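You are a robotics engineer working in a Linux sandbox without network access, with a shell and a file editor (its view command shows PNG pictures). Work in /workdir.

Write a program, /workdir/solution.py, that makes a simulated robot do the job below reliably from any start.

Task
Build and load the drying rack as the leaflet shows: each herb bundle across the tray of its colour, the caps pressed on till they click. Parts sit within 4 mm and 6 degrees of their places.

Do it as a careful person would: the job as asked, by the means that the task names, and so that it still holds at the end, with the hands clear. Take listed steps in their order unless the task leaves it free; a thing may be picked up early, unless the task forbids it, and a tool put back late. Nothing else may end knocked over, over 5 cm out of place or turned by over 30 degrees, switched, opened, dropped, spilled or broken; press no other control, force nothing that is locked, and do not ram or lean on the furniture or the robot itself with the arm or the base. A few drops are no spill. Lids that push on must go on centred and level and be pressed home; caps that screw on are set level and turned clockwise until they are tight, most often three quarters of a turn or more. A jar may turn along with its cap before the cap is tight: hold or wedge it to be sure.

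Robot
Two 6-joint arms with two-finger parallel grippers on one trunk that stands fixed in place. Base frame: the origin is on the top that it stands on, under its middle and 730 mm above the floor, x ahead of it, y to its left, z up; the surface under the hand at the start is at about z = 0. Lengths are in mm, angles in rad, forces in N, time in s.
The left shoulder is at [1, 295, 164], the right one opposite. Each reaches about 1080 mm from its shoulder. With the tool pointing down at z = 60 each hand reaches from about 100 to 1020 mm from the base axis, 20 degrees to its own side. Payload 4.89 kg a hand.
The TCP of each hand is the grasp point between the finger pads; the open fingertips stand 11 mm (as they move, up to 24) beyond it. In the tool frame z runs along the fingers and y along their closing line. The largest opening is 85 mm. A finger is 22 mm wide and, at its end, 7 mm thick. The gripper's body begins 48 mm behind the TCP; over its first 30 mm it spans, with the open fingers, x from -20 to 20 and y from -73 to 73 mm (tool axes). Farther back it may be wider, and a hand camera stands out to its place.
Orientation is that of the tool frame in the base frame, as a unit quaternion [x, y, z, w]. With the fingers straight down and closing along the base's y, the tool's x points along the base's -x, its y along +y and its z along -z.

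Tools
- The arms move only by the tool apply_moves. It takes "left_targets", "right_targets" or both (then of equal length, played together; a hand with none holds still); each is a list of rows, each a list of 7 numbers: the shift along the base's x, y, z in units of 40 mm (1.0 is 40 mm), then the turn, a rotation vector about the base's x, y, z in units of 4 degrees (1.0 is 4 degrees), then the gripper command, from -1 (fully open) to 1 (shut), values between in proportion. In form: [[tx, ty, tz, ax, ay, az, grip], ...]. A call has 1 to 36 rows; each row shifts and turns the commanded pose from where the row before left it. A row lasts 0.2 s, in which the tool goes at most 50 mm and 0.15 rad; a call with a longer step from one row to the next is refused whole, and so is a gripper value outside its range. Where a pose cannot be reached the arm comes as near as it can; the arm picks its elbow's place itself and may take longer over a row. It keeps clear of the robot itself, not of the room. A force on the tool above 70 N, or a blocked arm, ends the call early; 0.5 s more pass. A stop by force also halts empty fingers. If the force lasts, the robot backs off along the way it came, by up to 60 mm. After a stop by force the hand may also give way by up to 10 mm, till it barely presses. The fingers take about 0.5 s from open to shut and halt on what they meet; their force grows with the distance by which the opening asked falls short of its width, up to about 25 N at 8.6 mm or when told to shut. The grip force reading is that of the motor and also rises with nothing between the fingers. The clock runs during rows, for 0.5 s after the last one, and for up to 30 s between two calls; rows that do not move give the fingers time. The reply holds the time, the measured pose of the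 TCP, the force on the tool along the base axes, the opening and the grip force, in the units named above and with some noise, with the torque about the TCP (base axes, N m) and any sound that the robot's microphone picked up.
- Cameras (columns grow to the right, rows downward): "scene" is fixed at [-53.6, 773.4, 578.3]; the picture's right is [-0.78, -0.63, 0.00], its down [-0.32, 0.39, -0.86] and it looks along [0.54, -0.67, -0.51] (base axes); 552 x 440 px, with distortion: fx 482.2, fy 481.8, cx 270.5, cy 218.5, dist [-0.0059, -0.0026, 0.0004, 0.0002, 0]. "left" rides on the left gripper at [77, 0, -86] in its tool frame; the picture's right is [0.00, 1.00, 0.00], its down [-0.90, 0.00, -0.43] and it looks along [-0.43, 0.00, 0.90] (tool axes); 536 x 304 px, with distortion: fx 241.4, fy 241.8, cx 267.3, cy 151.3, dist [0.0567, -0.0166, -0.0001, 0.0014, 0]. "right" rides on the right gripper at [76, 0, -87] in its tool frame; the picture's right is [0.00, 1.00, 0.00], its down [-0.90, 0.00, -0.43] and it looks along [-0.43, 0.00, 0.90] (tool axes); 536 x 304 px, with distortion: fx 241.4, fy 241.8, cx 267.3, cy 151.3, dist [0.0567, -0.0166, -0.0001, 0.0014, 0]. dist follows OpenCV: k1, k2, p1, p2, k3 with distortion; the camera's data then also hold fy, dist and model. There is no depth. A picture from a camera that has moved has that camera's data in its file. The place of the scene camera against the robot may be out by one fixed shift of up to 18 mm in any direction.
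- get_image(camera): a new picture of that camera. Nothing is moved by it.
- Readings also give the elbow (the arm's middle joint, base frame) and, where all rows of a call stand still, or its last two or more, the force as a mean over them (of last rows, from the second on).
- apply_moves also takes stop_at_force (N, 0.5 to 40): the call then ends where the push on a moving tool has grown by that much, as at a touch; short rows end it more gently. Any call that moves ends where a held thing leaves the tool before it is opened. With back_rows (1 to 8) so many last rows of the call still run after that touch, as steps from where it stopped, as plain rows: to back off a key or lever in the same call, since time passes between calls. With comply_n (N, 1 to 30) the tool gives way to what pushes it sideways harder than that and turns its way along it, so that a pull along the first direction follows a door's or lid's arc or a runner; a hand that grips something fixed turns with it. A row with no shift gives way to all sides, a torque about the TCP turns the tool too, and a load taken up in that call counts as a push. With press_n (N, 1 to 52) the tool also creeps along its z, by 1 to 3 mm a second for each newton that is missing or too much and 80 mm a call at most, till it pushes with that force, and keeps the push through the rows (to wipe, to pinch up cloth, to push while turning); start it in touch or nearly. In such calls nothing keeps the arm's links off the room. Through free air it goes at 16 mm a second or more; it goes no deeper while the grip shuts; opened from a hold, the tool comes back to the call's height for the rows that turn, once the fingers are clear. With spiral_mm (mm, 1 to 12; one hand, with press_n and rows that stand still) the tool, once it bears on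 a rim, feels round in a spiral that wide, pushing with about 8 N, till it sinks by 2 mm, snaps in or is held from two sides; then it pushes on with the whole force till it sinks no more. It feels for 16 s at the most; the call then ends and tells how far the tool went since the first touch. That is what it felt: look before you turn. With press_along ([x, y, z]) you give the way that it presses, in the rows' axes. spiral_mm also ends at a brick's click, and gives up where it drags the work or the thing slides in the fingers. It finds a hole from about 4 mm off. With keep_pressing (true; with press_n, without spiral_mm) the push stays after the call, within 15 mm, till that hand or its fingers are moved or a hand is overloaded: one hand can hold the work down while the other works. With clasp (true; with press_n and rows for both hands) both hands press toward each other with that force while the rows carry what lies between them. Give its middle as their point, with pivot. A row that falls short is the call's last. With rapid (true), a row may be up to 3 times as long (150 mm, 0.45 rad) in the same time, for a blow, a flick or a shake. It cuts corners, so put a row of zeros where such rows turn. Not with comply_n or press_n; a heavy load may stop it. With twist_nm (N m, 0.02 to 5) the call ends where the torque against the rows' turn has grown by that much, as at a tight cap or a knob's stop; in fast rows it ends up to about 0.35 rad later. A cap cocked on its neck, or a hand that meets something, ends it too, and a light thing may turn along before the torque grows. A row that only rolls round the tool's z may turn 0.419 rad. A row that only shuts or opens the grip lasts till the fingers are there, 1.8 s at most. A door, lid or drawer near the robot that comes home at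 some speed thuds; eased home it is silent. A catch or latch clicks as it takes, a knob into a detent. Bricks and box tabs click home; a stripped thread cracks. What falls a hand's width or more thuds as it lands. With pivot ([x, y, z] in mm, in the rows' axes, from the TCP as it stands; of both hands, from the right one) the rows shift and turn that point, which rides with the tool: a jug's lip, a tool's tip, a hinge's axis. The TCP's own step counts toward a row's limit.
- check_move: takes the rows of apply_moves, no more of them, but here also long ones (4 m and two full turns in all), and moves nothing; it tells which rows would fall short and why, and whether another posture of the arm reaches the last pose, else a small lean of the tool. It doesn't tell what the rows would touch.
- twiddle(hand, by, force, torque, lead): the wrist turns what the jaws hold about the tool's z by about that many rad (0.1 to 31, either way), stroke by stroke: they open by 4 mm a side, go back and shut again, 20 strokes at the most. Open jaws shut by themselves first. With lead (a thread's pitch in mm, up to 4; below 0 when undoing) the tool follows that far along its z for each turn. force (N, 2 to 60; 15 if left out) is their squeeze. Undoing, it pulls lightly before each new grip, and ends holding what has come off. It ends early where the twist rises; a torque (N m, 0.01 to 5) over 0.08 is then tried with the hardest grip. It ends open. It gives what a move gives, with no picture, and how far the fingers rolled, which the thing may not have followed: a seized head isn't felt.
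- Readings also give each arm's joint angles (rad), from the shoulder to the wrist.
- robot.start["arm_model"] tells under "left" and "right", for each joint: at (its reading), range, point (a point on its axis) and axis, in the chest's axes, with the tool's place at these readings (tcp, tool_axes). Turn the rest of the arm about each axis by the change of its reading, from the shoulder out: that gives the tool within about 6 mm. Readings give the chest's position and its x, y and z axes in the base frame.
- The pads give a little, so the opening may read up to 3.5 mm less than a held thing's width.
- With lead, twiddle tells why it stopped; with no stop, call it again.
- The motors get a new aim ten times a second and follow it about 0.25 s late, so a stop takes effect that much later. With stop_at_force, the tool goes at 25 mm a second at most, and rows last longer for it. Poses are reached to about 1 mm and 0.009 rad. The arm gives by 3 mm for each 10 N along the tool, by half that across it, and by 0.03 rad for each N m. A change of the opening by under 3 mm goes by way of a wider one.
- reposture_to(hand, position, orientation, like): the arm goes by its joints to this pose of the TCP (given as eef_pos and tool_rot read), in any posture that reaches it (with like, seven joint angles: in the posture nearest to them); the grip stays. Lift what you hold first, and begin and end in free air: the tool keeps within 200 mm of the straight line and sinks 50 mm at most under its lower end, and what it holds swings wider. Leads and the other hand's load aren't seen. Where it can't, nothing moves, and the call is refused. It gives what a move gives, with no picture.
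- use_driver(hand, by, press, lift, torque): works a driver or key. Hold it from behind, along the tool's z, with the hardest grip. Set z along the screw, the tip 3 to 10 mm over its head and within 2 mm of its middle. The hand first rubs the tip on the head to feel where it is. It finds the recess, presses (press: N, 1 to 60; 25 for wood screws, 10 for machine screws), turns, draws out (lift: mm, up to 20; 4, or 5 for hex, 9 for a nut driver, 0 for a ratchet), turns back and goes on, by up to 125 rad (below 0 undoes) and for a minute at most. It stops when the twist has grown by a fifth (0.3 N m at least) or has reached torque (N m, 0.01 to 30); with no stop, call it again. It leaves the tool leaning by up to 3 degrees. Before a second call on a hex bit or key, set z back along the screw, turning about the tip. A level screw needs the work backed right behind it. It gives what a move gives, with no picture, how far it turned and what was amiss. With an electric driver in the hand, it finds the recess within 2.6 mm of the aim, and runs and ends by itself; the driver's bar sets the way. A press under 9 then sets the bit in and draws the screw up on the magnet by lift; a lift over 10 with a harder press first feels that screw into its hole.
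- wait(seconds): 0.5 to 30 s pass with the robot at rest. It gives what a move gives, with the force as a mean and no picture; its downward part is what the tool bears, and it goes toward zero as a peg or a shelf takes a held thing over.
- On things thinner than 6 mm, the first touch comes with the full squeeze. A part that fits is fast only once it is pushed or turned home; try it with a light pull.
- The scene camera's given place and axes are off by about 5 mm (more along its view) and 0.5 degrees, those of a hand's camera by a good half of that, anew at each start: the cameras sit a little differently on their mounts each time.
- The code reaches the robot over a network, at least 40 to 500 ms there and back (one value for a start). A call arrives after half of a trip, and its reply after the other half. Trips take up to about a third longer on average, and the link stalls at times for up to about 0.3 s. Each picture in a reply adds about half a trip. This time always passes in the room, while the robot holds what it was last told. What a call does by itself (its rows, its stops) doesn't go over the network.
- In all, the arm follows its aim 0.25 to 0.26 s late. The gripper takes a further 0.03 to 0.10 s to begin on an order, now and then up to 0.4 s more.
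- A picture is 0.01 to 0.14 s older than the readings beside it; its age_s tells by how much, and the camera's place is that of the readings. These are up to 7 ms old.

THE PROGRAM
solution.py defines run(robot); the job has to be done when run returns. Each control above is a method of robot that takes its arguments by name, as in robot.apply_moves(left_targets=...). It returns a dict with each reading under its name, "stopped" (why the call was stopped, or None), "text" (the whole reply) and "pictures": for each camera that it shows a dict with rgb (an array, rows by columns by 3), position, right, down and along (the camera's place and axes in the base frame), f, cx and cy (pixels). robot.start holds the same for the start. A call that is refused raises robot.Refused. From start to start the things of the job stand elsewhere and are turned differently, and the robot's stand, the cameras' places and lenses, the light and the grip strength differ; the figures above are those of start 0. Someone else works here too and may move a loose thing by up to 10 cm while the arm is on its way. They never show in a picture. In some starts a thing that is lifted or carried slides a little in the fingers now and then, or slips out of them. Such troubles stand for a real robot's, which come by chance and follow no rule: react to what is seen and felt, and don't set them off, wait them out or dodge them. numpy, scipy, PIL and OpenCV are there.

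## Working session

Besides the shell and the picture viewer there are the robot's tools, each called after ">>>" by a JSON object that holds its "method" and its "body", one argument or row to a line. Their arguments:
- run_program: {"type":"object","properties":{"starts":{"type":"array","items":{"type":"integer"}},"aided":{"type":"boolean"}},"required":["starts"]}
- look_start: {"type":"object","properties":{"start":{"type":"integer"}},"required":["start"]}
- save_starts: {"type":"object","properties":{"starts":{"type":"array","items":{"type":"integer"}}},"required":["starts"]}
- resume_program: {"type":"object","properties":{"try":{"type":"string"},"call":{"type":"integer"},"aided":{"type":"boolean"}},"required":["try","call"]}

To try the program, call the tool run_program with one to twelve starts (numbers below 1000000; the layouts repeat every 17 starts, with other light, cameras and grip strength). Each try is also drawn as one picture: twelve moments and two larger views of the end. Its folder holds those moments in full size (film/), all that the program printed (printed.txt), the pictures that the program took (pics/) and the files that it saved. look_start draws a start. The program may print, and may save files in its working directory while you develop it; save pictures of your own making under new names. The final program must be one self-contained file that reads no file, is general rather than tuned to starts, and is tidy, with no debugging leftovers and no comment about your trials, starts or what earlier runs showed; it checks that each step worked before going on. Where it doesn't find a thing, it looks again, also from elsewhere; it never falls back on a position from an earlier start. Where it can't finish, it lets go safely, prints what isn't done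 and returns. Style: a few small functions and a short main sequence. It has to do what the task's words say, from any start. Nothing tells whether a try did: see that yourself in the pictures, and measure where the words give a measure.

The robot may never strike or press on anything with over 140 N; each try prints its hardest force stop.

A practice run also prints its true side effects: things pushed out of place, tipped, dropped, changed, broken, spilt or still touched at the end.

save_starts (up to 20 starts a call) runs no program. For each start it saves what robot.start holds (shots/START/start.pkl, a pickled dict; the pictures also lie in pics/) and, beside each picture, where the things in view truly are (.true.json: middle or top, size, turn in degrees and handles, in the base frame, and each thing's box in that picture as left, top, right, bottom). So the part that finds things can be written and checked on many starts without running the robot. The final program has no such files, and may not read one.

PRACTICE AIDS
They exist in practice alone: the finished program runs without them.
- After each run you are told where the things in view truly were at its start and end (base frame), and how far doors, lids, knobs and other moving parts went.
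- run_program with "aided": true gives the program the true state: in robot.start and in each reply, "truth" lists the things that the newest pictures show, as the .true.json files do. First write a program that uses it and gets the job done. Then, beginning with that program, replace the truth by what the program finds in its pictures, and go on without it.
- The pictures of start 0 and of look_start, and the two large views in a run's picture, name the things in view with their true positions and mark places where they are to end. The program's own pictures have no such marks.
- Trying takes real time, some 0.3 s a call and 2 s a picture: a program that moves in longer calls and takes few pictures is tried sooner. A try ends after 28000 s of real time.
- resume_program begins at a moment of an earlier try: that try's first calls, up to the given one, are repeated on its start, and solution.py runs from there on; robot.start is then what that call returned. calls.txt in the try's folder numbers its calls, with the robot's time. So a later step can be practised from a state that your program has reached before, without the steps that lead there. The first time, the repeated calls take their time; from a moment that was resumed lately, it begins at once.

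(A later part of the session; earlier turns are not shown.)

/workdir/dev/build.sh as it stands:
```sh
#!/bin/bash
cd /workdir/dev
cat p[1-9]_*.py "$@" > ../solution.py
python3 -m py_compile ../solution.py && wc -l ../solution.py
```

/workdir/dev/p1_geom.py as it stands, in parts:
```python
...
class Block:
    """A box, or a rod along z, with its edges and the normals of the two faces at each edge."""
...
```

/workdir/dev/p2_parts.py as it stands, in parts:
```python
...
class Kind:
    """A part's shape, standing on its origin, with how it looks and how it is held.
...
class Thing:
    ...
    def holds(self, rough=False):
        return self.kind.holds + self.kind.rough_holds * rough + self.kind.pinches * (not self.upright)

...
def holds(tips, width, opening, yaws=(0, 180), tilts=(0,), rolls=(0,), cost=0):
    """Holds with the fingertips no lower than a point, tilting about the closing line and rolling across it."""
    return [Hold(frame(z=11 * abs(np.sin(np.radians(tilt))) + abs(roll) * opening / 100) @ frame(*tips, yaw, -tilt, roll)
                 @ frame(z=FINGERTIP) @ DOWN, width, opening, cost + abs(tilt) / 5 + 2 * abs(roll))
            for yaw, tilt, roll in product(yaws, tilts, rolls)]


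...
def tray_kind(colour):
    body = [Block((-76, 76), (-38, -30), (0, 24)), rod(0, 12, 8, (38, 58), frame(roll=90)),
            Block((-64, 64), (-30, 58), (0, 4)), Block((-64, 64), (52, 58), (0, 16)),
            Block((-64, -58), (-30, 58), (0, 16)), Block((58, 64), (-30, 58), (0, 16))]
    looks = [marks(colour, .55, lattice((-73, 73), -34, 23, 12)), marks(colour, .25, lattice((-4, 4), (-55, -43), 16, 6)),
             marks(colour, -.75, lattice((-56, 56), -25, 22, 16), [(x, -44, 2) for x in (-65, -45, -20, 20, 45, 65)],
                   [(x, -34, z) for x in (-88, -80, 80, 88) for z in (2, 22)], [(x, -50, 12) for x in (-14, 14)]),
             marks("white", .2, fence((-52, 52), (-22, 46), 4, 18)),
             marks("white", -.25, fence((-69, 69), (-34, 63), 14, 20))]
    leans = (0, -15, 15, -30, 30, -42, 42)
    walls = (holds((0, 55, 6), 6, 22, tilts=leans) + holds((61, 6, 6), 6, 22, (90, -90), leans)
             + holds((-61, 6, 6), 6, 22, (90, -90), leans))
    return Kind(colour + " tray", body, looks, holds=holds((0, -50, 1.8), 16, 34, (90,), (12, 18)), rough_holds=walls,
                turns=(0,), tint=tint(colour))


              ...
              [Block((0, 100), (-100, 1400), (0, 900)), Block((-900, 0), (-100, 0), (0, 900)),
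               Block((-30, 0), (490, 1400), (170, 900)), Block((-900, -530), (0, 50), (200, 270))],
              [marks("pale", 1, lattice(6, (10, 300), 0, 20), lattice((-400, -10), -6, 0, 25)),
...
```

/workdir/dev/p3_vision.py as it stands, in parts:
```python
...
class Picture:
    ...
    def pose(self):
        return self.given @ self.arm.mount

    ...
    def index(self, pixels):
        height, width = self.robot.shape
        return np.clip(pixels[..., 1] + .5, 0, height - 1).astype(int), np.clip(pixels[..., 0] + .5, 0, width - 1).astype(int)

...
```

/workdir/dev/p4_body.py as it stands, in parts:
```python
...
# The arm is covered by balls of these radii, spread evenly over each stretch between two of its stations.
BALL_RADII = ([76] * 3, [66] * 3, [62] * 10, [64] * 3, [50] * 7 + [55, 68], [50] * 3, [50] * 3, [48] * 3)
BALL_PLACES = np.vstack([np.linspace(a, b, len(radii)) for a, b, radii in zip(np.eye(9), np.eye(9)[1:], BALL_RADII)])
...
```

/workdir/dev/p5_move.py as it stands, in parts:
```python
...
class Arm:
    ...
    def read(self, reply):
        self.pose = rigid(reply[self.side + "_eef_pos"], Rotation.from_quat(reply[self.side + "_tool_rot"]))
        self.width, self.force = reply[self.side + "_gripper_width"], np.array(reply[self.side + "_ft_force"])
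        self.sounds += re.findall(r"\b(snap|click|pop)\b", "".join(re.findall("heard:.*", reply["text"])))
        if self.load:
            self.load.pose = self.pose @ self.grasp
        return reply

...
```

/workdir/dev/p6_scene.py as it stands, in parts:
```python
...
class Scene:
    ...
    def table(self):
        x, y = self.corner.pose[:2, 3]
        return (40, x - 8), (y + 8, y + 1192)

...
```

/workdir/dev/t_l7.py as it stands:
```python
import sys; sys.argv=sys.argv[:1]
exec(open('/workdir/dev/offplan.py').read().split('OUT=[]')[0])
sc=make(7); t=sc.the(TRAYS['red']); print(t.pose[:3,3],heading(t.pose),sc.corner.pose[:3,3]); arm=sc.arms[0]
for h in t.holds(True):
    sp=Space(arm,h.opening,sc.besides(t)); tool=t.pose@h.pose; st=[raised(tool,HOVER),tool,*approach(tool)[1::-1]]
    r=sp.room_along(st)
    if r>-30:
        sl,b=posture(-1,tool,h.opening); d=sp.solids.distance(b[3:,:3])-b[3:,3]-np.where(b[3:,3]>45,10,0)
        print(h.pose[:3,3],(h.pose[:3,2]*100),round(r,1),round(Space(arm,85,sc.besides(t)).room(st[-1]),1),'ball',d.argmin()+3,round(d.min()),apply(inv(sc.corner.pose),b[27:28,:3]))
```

```bash
cd /workdir/dev; python3 - <<'E'
s=open('p4_body.py').read()
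s=s.replace("[50] * 7 + [55, 68]","[50] * 8 + [58]"); open('p4_body.py','w').write(s)
s=open('p2_parts.py').read()
s=s.replace("Block((-900, -530), (0, 50), (200, 270))","Block((-900, -536), (0, 60), (208, 260))")
old=s[s.index("    leans = (0, -15"):s.index('    return Kind(colour + " tray"')]
new='''    leans = (0, -8, 8, -15, 15, -22, 22, -30, 30, -42, 42)
    walls = [hold for along, cost in ((0, 0), (-22, 12), (26, 12))
             for tips, yaws in (((along, 55, 6), (0, 180)), *(((x, 6 + along, 6), (90, -90)) for x in (-61, 61)))
             for hold in holds(tips, 6, 22, yaws, leans, cost=cost)]
'''
s=s.replace(old,new); open('p2_parts.py','w').write(s)
E
export OMP_NUM_THREADS=1 OPENBLAS_NUM_THREADS=1; ./build.sh hook.py hook2.py; timeout 120 python3 t_l7.py; cat t_reach.py
```

```text
1846 ../solution.py
[ 227. -468.    0.] 77.80875633201612 [ 746. -598.    0.]
[61. -0. 32.] [  0.  26. -97.] -3.6 31.7 ball 27 -4 [[-599.  117.  290.]]
[61. -3. 32.] [  0.  37. -93.] -15.5 22.5 ball 27 -15 [[-563.  102.  292.]]
[61. -6. 32.] [  0.  50. -87.] -26.1 10.6 ball 27 -26 [[-523.   86.  290.]]
[ 61. -10.  31.] [  0.  67. -74.] -10.6 -10.6 ball 27 -2 [[-465.   66.  276.]]
[61. -6. 32.] [ -0.  50. -87.] -26.1 10.6 ball 27 -26 [[-523.   86.  290.]]
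[ 61. -10.  31.] [ -0.  67. -74.] -10.6 -10.6 ball 27 -2 [[-465.   66.  276.]]
[ 61. -22.  32.] [  0.  26. -97.] -12.2 26.8 ball 27 -12 [[-576.  107.  290.]]
[ 61. -25.  32.] [  0.  37. -93.] -21.7 19.0 ball 27 -22 [[-540.   93.  292.]]
[ 61. -28.  32.] [  0.  50. -87.] -17.0 3.6 ball 27 -17 [[-499.   79.  290.]]
[ 61. -32.  31.] [  0.  67. -74.] -16.7 -16.7 ball 27 -8 [[-442.   60.  277.]]
[ 61. -22.  32.] [ -0.  26. -97.] -12.2 34.3 ball 27 -12 [[-576.  107.  290.]]
[ 61. -25.  32.] [ -0.  37. -93.] -21.7 19.0 ball 27 -22 [[-540.   93.  292.]]
[ 61. -28.  32.] [ -0.  50. -87.] -17.0 3.6 ball 27 -17 [[-499.   79.  290.]]
[ 61. -32.  31.] [ -0.  67. -74.] -16.7 -16.7 ball 27 -8 [[-442.   60.  277.]]
[61. 23. 32.] [  0.  37. -93.] -6.3 27.5 ball 27 -6 [[-591.  113.  292.]]
[61. 20. 32.] [  0.  50. -87.] -21.6 17.8 ball 27 -22 [[-550.   96.  290.]]
[61. 16. 31.] [  0.  67. -74.] -19.1 -3.0 ball 27 -19 [[-492.   74.  276.]]
[61. 16. 31.] [ -0.  67. -74.] -19.1 -3.0 ball 27 -19 [[-492.   74.  276.]]
import sys; KS=list(map(int,sys.argv[1:]))
exec(open('/workdir/dev/replan.py').read())
import collections
RANDOM=np.random.default_rng(1)
tot=collections.Counter(); bad=collections.Counter(); rolled=collections.Counter(); ex=[]
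for k in KS:
    sc=make(k)
    fixed=[t for t in sc.besides() if t not in sc.on_table()]; F=Solids([f for f in fixed if f.kind is not FOOT])
    for t in sc.on_table():
        p0=t.pose; S=Solids(sc.besides(t)); name=t.kind.name.split()[-1]
        for i in range(8):
            r,a=RANDOM.uniform(30,100),RANDOM.uniform(0,6.28)
            p=frame(r*np.cos(a),r*np.sin(a))@p0@frame(yaw=RANDOM.uniform(-30,30)) if i else p0
            H=apply(p,t.kind.hull)
            if i and (S.distance(H).min()<8 or norm(abs(H[:,:2])-SHOULDER[:2],axis=1).min()<80 or H[:,0].min()<40): continue
            t.pose=p; tot[name]+=1
            if F.distance(H).min()>50 and H[:,0].min()>170: continue
            t0=time.time()
            pl=next(options(sc.arms,t.kind,t.holds(True),[p],[from_above(p)],fixed),None)
            e=(k,name,i,p[:2,3].round(),round(heading(p)),min(fixed,key=lambda f:f.distance(H).min()).kind.name,round(Solids(fixed).distance(H).min()),round(time.time()-t0,1))
            if pl is None: bad[name]+=1; _print('BAD',*e,flush=True)
            elif pl.hold.cost>40: rolled[name]+=1; _print('rolled',*e,flush=True)
        t.pose=p0
_print(tot,bad,rolled)
```

```bash
cd /workdir/dev; python3 - <<'E'
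s=open('p2_parts.py').read()
old=s[s.index("    leans = (0, -8"):s.index('    return Kind(colour + " tray"')]
new='''    # A hand on a wall may only lean outwards, which raises the tray's far side and does not press it on the table.
    walls = [hold for x, y, yaws in ((0, 49, (0, 180)), (61, 0, (90, -90)), (-61, 0, (90, -90)))
             for hold in holds((x, y + 6, 6), 6, 22, yaws, (0, -15, 15, -22, 22, -30, 30, -42, 42), (0, -7, 7))
             if hold.pose[:2, 2] @ (x, y) < 1]
'''
s=s.replace(old,new).replace("Block((-900, -536), (0, 60), (208, 260))","Block((-900, -538), (0, 58), (210, 258))"); open('p2_parts.py','w').write(s)
E
export OMP_NUM_THREADS=1 OPENBLAS_NUM_THREADS=1; ./build.sh hook.py hook2.py; timeout 100 python3 t_l7.py; timeout 400 python3 t_reach.py 7 2 4 8 3 2>&1 | cut -c1-200 | tail -20
```

```text
1846 ../solution.py
[ 227. -468.    0.] 77.80875633201612 [ 746. -598.    0.]
[61. -0. 32.] [  0.  26. -97.] -0.9 31.7 ball 27 -1 [[-599.  117.  290.]]
[64. -0. 33.] [-12.  26. -96.] 7.1 8.0 ball 27 7 [[-584.  127.  288.]]
[61. -3. 32.] [  0.  37. -93.] -12.7 22.5 ball 27 -13 [[-563.  102.  292.]]
[64. -3. 33.] [-12.  37. -92.] -2.1 3.1 ball 27 -2 [[-548.  115.  291.]]
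[61. -6. 32.] [  0.  50. -87.] -22.7 10.6 ball 27 -23 [[-523.   86.  290.]]
[ 61. -10.  31.] [  0.  67. -74.] -10.6 -10.6 ball 27 -2 [[-465.   66.  276.]]
[64. -3. 33.] [-12.  37. -92.] -2.1 44.6 ball 27 -2 [[-548.  115.  291.]]
[61. -6. 32.] [ -0.  50. -87.] -22.7 10.6 ball 27 -23 [[-523.   86.  290.]]
[64. -6. 33.] [-12.  50. -86.] -5.8 31.8 ball 27 -6 [[-508.  103.  289.]]
[ 61. -10.  31.] [ -0.  67. -74.] -10.6 -10.6 ball 27 -2 [[-465.   66.  276.]]
[ 64. -10.  32.] [-12.  66. -74.] 11.9 14.6 ball 27 19 [[-451.   87.  276.]]
BAD 2 bundle 3 [ 433. -541.] -21 corner of the room 25 0.0
rolled 3 bundle 3 [ 669. -284.] 135 corner of the room 29 0.0
rolled 3 bundle 4 [ 685. -276.] 139 corner of the room 11 0.0
Counter({'cap': 126, 'tray': 89, 'bundle': 84, 'rail': 56}) Counter({'bundle': 1}) Counter({'bundle': 2})
```

```bash
cd /workdir/dev; ls; cat build.sh; wc -l p*.py; ls /workdir/runs | tail -5
```

```text
K.txt
bak1
bak2
bak3
base0.py
build.sh
callpic.py
caps.pkl
caps.sh
cases.py
det.sh
drawdet.py
dumps.py
ends.py
exp1.py
exp2.py
exp3.py
exp4.py
exp5.py
exp_arm.py
exp_overview.py
exp_sill.py
exp_wall.py
hook.py
hook2.py
hook3.py
lay.py
lights.sh
lights_report.py
meas.py
mkres.sh
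off.py
offplan.py
p1_geom.py
p2_parts.py
p3_vision.py
p4_body.py
p5_move.py
p6_scene.py
p7_hand.py
p8_job.py
plan.sh
replan.py
t_arm.py
t_bal.py
t_bal2.py
t_bun.py
t_bun2.py
t_bun3.py
t_bun4.py
t_bun5.py
t_caps.py
t_cham.py
t_close.py
t_cloud.py
t_detect.py
t_fall.py
t_fall2.py
t_fit.py
t_fore.py
t_front.py
t_holder.py
t_holder2.py
t_intray.py
t_l7.py
t_lean.py
t_lights.py
t_nudge.py
t_pal.py
t_reach.py
t_shift.py
t_sill.py
t_tones.py
tones.sh
views.py
#!/bin/bash
cd /workdir/dev
cat p[1-9]_*.py "$@" > ../solution.py
python3 -m py_compile ../solution.py && wc -l ../solution.py
  133 p1_geom.py
  229 p2_parts.py
  341 p3_vision.py
   49 p4_body.py
  163 p5_move.py
  282 p6_scene.py
  229 p7_hand.py
  307 p8_job.py
 1733 total
026_start104
026_start105
027_start103
028_start104
029_start104
```

```bash
cd /workdir/dev; export OMP_NUM_THREADS=1 OPENBLAS_NUM_THREADS=1; timeout 500 python3 offplan.py 7 2 4 2>&1 | tail -60
```

```text
7 51s/776s ladL20 ladL73 topL8 topL8 capR9 capR9 capL9 capR9 minR4 greR8 pR0 yelL10* chaL4 yelL8 pL0 redR7* rosR4 redL8 pL0 lavR10* lavL4 purL8 pL0 sigL31 OK
2 44s/853s ladL21 ladL75 topL8 topL8 capR9 capR10 capR9 capR9 greL11* minR6* minL4 greL8 pL0 chaL3 yelL8* yelL8 pL0 redR10* rosR3 redR8 pR0 purL10* lavR3 purL8 pL0 sigL31 OK
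4 49s/793s ladL20 ladL73 topL9 topL8 capR9 capR9 capR10 capR10 greR12* minR4 greR8 pR0 yelL9* chaL4 yelL8 pL0 redR12* rosR4 redR8 pR0 purL10* lavR4 purL8 pL0 sigL31 OK
```

```bash
cd /workdir/dev; cat p1_geom.py p2_parts.py
```

```text
"""Builds and loads the herb drying rack with two arms, guided by the hand cameras.

Lengths are in mm, angles in degrees unless noted; a pose is a 4 x 4 matrix.
"""
import re
from contextlib import suppress
from copy import copy
from dataclasses import dataclass, field
from functools import cache
from itertools import chain, combinations, islice, product

import cv2
import numpy as np
from numpy.linalg import inv, norm
from scipy.optimize import least_squares
from scipy.spatial.distance import cdist
from scipy.spatial.transform import Rotation
from scipy.special import expit

RANDOM = np.random.default_rng(0)


class Failed(Exception):
    """A step did not work out."""


# ---------------------------------------------------------------- geometry

def frame(x=0, y=0, z=0, yaw=0, pitch=0, roll=0):
    """One pose, or a stack of poses if arrays are given."""
    values = np.stack(np.broadcast_arrays(x, y, z, yaw, pitch, roll), -1)
    return rigid(values[..., :3], Rotation.from_euler("ZYX", values[..., 3:], degrees=True))


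def rigid(position, rotation):
    pose = np.zeros(np.shape(position)[:-1] + (4, 4))
    pose[..., :3, :3], pose[..., :3, 3], pose[..., 3, 3] = rotation.as_matrix(), position, 1
    return pose


def apply(pose, points):
    return np.asarray(points) @ np.swapaxes(pose[..., :3, :3], -1, -2) + pose[..., None, :3, 3]


def raised(pose, height):
    return frame(z=height) @ pose


def heading(pose):
    return np.degrees(np.arctan2(pose[1, 0], pose[0, 0]))


def difference(start, end):
    """The shift and the rotation vector that lead from one pose to another."""
    turn = Rotation.from_matrix(end[:3, :3] @ start[:3, :3].T)
    return end[:3, 3] - start[:3, 3], turn.as_rotvec(degrees=True)


def apart(start, end):
    return tuple(norm(part) for part in difference(start, end))


def unit(vector):
    return vector / norm(vector, axis=-1, keepdims=True)


def lattice(xs, ys, zs, step):
    """Points that fill a box; each extent is a pair or a single value."""
    axes = [np.linspace(np.min(a), np.max(a), int(np.ceil(np.ptp(a) / step)) + 1) for a in (xs, ys, zs)]
    return np.stack(np.meshgrid(*axes), -1).reshape(-1, 3)


class Block:
    """A box, or a rod along z, with its edges and the normals of the two faces at each edge."""

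    def __init__(self, xs, ys, zs, pose=np.eye(4), rod=False):
        extent = np.array([xs, ys, zs], float)
        self.pose, half = pose @ frame(*extent.mean(1)), np.ptp(extent, axis=1) / 2
        self.half = half * ((.7, .7, 1) if rod else 1)
        self.points = apply(self.pose, lattice(*np.c_[-half, half], step=60))
        angles = np.radians(np.arange(0, 360, 22.5) if rod else np.arange(45, 360, 90))
        ring = np.c_[np.cos(angles), np.sin(angles), 0 * angles] * half * (1 if rod else np.sqrt(2))
        after, up = np.roll(ring, -1, 0), 0 * ring + (0, 0, 1)
        out, top = unit(ring + after), up * half
        ends = np.hstack([(ring + top, after + top), (ring - top, after - top), (after - top, after + top)])
        faces = np.hstack([(out, up), (out, -up), (out, np.roll(out, -1, 0))])
        self.edges = np.vstack([apply(self.pose, ends), faces @ self.pose[:3, :3].T]).swapaxes(0, 1)

    def moved(self, pose):
        block = copy(self)
        block.pose, block.points, block.edges = pose @ self.pose, apply(pose, self.points), moved_edges(self.edges, pose)
        return block


def moved_edges(edges, pose):
    return edges @ pose[:3, :3].T + np.outer((1, 1, 0, 0), pose[:3, 3])


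def rod(x, y, radius, zs, pose=np.eye(4)):
    return Block((x - radius, x + radius), (y - radius, y + radius), zs, pose, rod=True)


def mouth(hole):
    """The rim of a hole, as edges that count from every side."""
    rim = hole.edges[:len(hole.edges) // 3].copy()
    rim[:, 2] = -rim[:, 3]
    return rim


class Solids:
    """The blocks of several things, for distances and lines of sight."""

    def __init__(self, things):
        blocks = [(thing.pose @ block.pose, block.half) for thing in things for block in thing.kind.blocks]
        self.inverse = np.float32(inv([pose for pose, _ in blocks])[:, :3]).reshape(-1, 4)
        self.half = np.float32([half for _, half in blocks])[..., None]

    def local(self, points):
        """Points in the frame of each block: blocks by axes by points."""
        return (self.inverse[:, :3] @ np.float32(points).T + self.inverse[:, 3:]).reshape(len(self.half), 3, -1)

    def distance(self, points):
        out = abs(self.local(points)) - self.half
        return (norm(np.maximum(out, 0), axis=1) + np.minimum(out.max(1), 0)).min(0)

    def hide(self, eye, points):
        start = self.local([eye])
        way = self.local(points) - start + 1e-9
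        near, far = (.3 - self.half - start) / way, (self.half - .3 - start) / way
        enter, leave = np.minimum(near, far).max(1), np.maximum(near, far).min(1)
        return ((enter < leave) & (enter > 0) & (enter < 1)).any(0)


# ---------------------------------------------------------------- the parts

# Mean and spread of brightness, redness and blueness against the table top (see Picture.relative_tones).
PALETTE = {
    "table": ((-.05, 0, -.02), (.28, .028, .1)), "shade": ((-.9, .03, -.18), (.45, .045, .16)),
    "pale": ((.1, 0, .19), (.32, .025, .08)), "white": ((.2, .01, .45), (.4, .03, .11)),
    "brown": ((-.85, .2, 0), (.4, .055, .14)), "hole": ((-2.7, .4, 0), (.6, .35, .35)),
    "black": ((-1.4, .04, .34), (.38, .07, .15)),
    "green": ((-.4, -.95, -.4), (.45, .25, .35)), "yellow": ((0, -.25, -.6), (.45, .13, .4)),
    "red": ((-1.2, 1.1, .55), (.55, .4, .25)), "purple": ((-.9, .58, 1.1), (.5, .22, .28))}
COLOURS = list(PALETTE)
HERBS = {"green": "mint", "yellow": "chamomile", "red": "rose", "purple": "lavender"}
LEDGES = (41, 83, 125, 167)
WINDOWS = list(product((-1, 1), (59.5, 101.5, 143.5)))
DOWN = frame(pitch=180)
FINGERTIP = 23.5


@dataclass(eq=False)
class Kind:
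    """A part's shape, standing on its origin, with how it looks and how it is held.

    rough_holds only serve to move it aside; rests are the other ways that it can lie, and pinches the holds for those.
    turns are those about its z that leave it the same.
    """
    name: str
    blocks: list
    marks: list = field(default_factory=list)
    lines: list = field(default_factory=list)
    holds: list = field(default_factory=list)
    rough_holds: list = field(default_factory=list)
    pinches: list = field(default_factory=list)
    rests: list = ()
    turns: tuple = (0, 180)
    loose: bool = True
    tint: list = ()

    def __post_init__(self):
        corners = np.vstack([block.points for block in self.blocks])
        self.extent = np.c_[corners.min(0), corners.max(0)]
        self.middle, self.size = self.extent.mean(1), np.ptp(corners, axis=0).max()
        self.hull = lattice(*self.extent, step=max(20, self.size / 12))
        self.rests = [raised(turn, -apply(turn, corners)[:, 2].min()) for turn in (np.eye(4), *self.rests)]
        self.edges = np.vstack([block.edges for block in self.blocks] + self.lines)
        self.marks = np.vstack(self.marks or [np.empty((0, 5))])
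        self.solids = Solids([Thing(self, np.eye(4))])

    @cache
    def marks_shown(self, eye):
        """Which marks count from a viewpoint: the part may neither hide one nor lie behind one off it."""
        beyond = np.where(self.marks[:, 4:] < 0, 3, .96)
        return ~self.solids.hide(eye, eye + beyond * (self.marks[:, :3] - eye))


@dataclass(eq=False)
class Thing:
    """A thing in the room; its pose is None while that is unknown. With two doubts it may have fallen over."""
    kind: Kind
    pose: np.ndarray = None
    built: bool = False
    last_seen: np.ndarray = None
    doubts: int = 0

    @property
    def middle(self):
        return apply(self.pose, [self.kind.middle])[0]

    @property
    def upright(self):
        return self.pose[2, 2] > .99

    def holds(self, rough=False):
        return self.kind.holds + self.kind.rough_holds * rough + self.kind.pinches * (not self.upright)

    def distance(self, points):
        return self.kind.solids.distance(apply(inv(self.pose), points))

    def lose(self, doubts=0):
        self.doubts += doubts
        if self.pose is not None:
            self.last_seen, self.pose = self.middle, None


@dataclass(eq=False)
class Hold:
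    """The tool's pose on a part, the part's width there and the opening to come with."""
    pose: np.ndarray
    width: float
    opening: float
    cost: float


def marks(colour, weight, *points):
    """Points that show a colour, or that do not show it if the weight is negative."""
    points = np.vstack(points)
    return np.c_[points, np.tile((COLOURS.index(colour), weight / len(points)), (len(points), 1))]


def tint(*colours):
    return sorted({COLOURS.index(colour) for colour in colours})


def fence(xs, ys, z, step):
    points = lattice(xs, ys, z, step)
    return points[np.isin(points[:, 0], xs) | np.isin(points[:, 1], ys)]


def ring(x, y, zs, step):
    """Points round a rectangle of these half sizes, at several heights."""
    return np.vstack([fence((-x, x), (-y, y), z, step) for z in zs])


def circle(radius, z, step=30):
    return np.array([(radius * np.cos(a), radius * np.sin(a), z) for a in np.radians(range(0, 360, step))])


def holds(tips, width, opening, yaws=(0, 180), tilts=(0,), rolls=(0,), cost=0):
    """Holds with the fingertips no lower than a point, tilting about the closing line and rolling across it."""
    return [Hold(frame(z=11 * abs(np.sin(np.radians(tilt))) + abs(roll) * opening / 100) @ frame(*tips, yaw, -tilt, roll)
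                 @ frame(z=FINGERTIP) @ DOWN, width, opening, cost + abs(tilt) / 5 + 2 * abs(roll))
            for yaw, tilt, roll in product(yaws, tilts, rolls)]


def fingertip(opening):
    """How far the fingertips stand beyond the TCP."""
    return 24 - 13 * (opening / 85) ** 2


def pinches(places, width, opening, depth, angles):
    """Holds that close along the y of some poses, come at angles to their z and reach so deep beyond their origins."""
    return [Hold(place @ frame(pitch=angle) @ frame(z=fingertip(width) - depth, yaw=yaw) @ DOWN, width, opening, 40)
            for place, angle, yaw in product(places, angles, (0, 180))]


def tray_kind(colour):
    body = [Block((-76, 76), (-38, -30), (0, 24)), rod(0, 12, 8, (38, 58), frame(roll=90)),
            Block((-64, 64), (-30, 58), (0, 4)), Block((-64, 64), (52, 58), (0, 16)),
            Block((-64, -58), (-30, 58), (0, 16)), Block((58, 64), (-30, 58), (0, 16))]
    looks = [marks(colour, .55, lattice((-73, 73), -34, 23, 12)), marks(colour, .25, lattice((-4, 4), (-55, -43), 16, 6)),
             marks(colour, -.75, lattice((-56, 56), -25, 22, 16), [(x, -44, 2) for x in (-65, -45, -20, 20, 45, 65)],
                   [(x, -34, z) for x in (-88, -80, 80, 88) for z in (2, 22)], [(x, -50, 12) for x in (-14, 14)]),
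             marks("white", .2, fence((-52, 52), (-22, 46), 4, 18)),
             marks("white", -.25, fence((-69, 69), (-34, 63), 14, 20))]
    # A hand on a wall may only lean outwards, which raises the tray's far side and does not press it on the table.
    walls = [hold for x, y, yaws in ((0, 49, (0, 180)), (61, 0, (90, -90)), (-61, 0, (90, -90)))
             for hold in holds((x, y + 6, 6), 6, 22, yaws, (0, -15, 15, -22, 22, -30, 30, -42, 42), (0, -7, 7))
             if hold.pose[:2, 2] @ (x, y) < 1]
    return Kind(colour + " tray", body, looks, holds=holds((0, -50, 1.8), 16, 34, (90,), (12, 18)), rough_holds=walls,
                turns=(0,), tint=tint(colour))


def bundle_kind(colour):
    looks = [marks(colour, 1, lattice((-44, 44), (-9, 9), 13, 8)),
             marks(colour, -1, ring(53, 19, [9], 9), ring(60, 25, [9], 17))]
    return Kind(HERBS[colour] + " bundle", [Block((-50, 50), (-16, 16), (0, 18))], looks,
                holds=holds((0, 0, 3), 32, 46, tilts=(0, -15, 15, -28, 28)),
                rough_holds=holds((0, 0, 3), 32, 46, tilts=(-45, 45)) + holds((0, 0, 11.5), 32, 40, cost=65)
                + [hold for x in (-32, 32) for hold in holds((x, 0, 3), 32, 44, tilts=(0, -15, 15, -30, 30, -45, 45), cost=12)]
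                + holds((0, 0, 0), 32, 44, tilts=(0, -15, 15, -30, 30), rolls=(-12, 12), cost=20),
                tint=tint(colour, "green", colour if colour == "green" else "yellow"))


FOOT = Kind("foot", [Block((-95, 95), (-58, 58), (0, 32))],
            [marks("brown", .6, ring(91, 54, [32], 20), lattice((-45, 45), (-25, 25), 32, 30)),
             marks("hole", .4, *(lattice(x, (-40, 40), 32, 12) for x in (-73, -69, 69, 73))),
             marks("brown", -1, ring(99, 62, (0, 32), 22), ring(109, 72, [16], 30))],
            [mouth(Block((x - 5.4, x + 5.4), (-45.5, 45.5), (6, 32))) for x in (-71, 71)],
            [hold for x in (-85.7, 85.7) for hold in holds((x, 0, 27), 18.5, 21.5, (90, -90))], turns=(0,))
LADDER = Kind("ladder side",
              [Block((-5, 5), (-45, 45), zs) for zs in ((0, 26), (192, 207))]
              + [Block((-5, 5), ys, (0, 207)) for ys in ((-45, -29), (29, 45))]
              + [Block((-13, 13), (-45, 45), (z - 5, z)) for z in LEDGES]
              + [rod(0, y, radius, zs) for y in (-34, 34) for radius, zs in ((4, (207, 225)), (2.7, (225, 229)))],
              holds=holds((0, 0, 183), 10, 26, (90, -90)),
              pinches=holds((0, 0, 188), 10, 26, (90, -90), (0, -20, 20, -40, 40), cost=20)
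              + pinches([frame(0, 37 * side, z, yaw) for side, z in WINDOWS for yaw in (0, 180)], 16, 32, 7, (70, 90, 110))
              + pinches([frame(0, 37 * side, z, 90 * side) for side, z in WINDOWS], 10, 26, 7, (70, 90, 110)),
              rests=[frame(pitch=90), frame(roll=90)])
RAIL = Kind("top rail", [Block((-88, 88), (-10, 10), (0, 12))],
            [marks("brown", .6, ring(85, 6, [11], 12)), marks("brown", -.6, ring(92, 14, [6], 14), ring(99, 20, [6], 25)),
             marks("brown", .4, *(lattice(x, (-5, 5), 11, 10) for x in (-83, -79, 79, 83))),
             marks("brown", -.4, *(lattice(x, (-5, 5), 11, 10) for x in (-104, -98, 98, 104)))],
            [mouth(rod(x, 0, 4.5, (0, 12))) for x in (-71, 0, 71)],
            holds((0, 0, 2.5), 20, 34, tilts=(0, -15, 15, -30, 30)),
            [hold for x in (-40, 0, 40) for hold in holds((x, 0, 1.5), 20, 30, tilts=(0, -25, 25), rolls=(-10, 0, 10))],
            pinches([frame(x, 0, 6, roll=roll) for x in (-25, 0, 25) for roll in (-90, 90)], 12, 20, -2.5, (0,)),
            [frame(roll=90)])
CAP = Kind("cap", [rod(0, 0, 9, (0, 15)), rod(0, 0, 6.5, (15, 18))],
           [marks("black", 1, circle(4, 17), circle(4, 3)), marks("black", -1, circle(16, 9), circle(22, 9))],
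           holds=holds((0, 0, 4), 18, 32, range(0, 360, 15), (0, -12, 12, -25, 25, -40, 40)),
           pinches=pinches(frame(z=13, yaw=range(0, 360, 30)), 18, 32, 2.5, (65, 80))
           + pinches(frame(z=8, yaw=range(0, 360, 30)), 18, 32, 0, (135,)),
           rests=[frame(pitch=90), frame(pitch=180)], turns=tuple(range(0, 360, 30)))
SIGN = Kind("sign", [rod(0, 0, 4, (0, 14)), rod(0, 0, 8, (14, 28)), Block((-33, 33), (-4, 4), (28, 66))],
            holds=holds((0, 0, 44), 8, 24), pinches=pinches(frame(z=54, yaw=(90, -90)), 66, 80, 2, (75, 90)),
            rests=[frame(roll=90)], turns=(0,))
HOLDER = Kind("holder", [Block((-58, 58), (-55, 55), (0, 32)), Block((-20, 20), (55, 118), (0, 32))],
              [marks("brown", .7, ring(54, 51, (6, 30), 14), lattice((-40, 40), 0, 32, 10)),
               marks("brown", .3, fence((-16, 16), (62, 114), 30, 11)),
               marks("brown", -1, ring(64, 61, (0, 32), 16), fence((-26, 26), (64, 124), 16, 12))],
              turns=(0,), loose=False)
SLOPE = frame(pitch=-60)
LEAFLET = Kind("leaflet", [Block((0, 314), (-210, 210), (-4, 4), SLOPE), Block((3, 193), (-210, 210), (0, 4))]
               + [Block((z / 1.7, 193), (-210, 210), (0, z)) for z in (50, 100, 150, 200)],
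               [marks("white", 1, apply(SLOPE, fence((5, 105), (-205, 205), 0, 15))),
                marks("white", -1, lattice(-6, (-210, 210), 0, 20), *(lattice((0, 30), y, 0, 3) for y in (-216, 216)))],
               turns=(0,), loose=False)
CORNER = Kind("corner of the room",
              [Block((0, 100), (-100, 1400), (0, 900)), Block((-900, 0), (-100, 0), (0, 900)),
               Block((-30, 0), (490, 1400), (170, 900)), Block((-900, -538), (0, 58), (210, 258))],
              [marks("pale", 1, lattice(6, (10, 300), 0, 20), lattice((-400, -10), -6, 0, 25)),
               marks("pale", -1, lattice(-6, (10, 300), 0, 20), lattice((-400, -10), 6, 0, 25))], turns=(0,), loose=False)
CAMERA_POLE = Kind("pole", [Block((-18, 18), (-18, 18), (0, 1200)), Block((-42, 42), (-42, 42), (0, 110)),
                            Block((-120, 70), (-32, 32), (100, 170))], loose=False)
TRAYS = {colour: tray_kind(colour) for colour in HERBS}
BUNDLES = {colour: bundle_kind(colour) for colour in HERBS}

# Where the parts stand in the holder, and where they belong on the foot.
STORED = [(LADDER, frame(0, -32, 6, 90)), (LADDER, frame(0, 32, 6, 90)), (SIGN, frame(0, 98, 21))]
SEATS = {LADDER: [frame(x, 0, 6) for x in (-71, 71)], RAIL: [frame(0, y, 213) for y in (34, -34)],
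         CAP: [frame(x, y, 225) for y in (34, -34) for x in (-71, 71)], SIGN: [frame(0, 34, 211)]}
DEPTHS = {LADDER: 26, RAIL: 22, CAP: 10, SIGN: 14}
TOPS = {LADDER: 207, RAIL: 12, CAP: 18, SIGN: 66}
TRAY_SEATS = {colour: frame(0, -17, 5 + ledge) for colour, ledge in zip(HERBS, LEDGES)}
BUNDLE_SEAT, BUNDLE_PLAY = frame(0, 11, 4), 8
PUSHING_HOLDS = holds((0, -51, 2), 16, 34, (90,), (26, 32, 38))
HOLDER.solids = Solids([Thing(kind, place) for kind, place in STORED] + [Thing(HOLDER, np.eye(4))])
```

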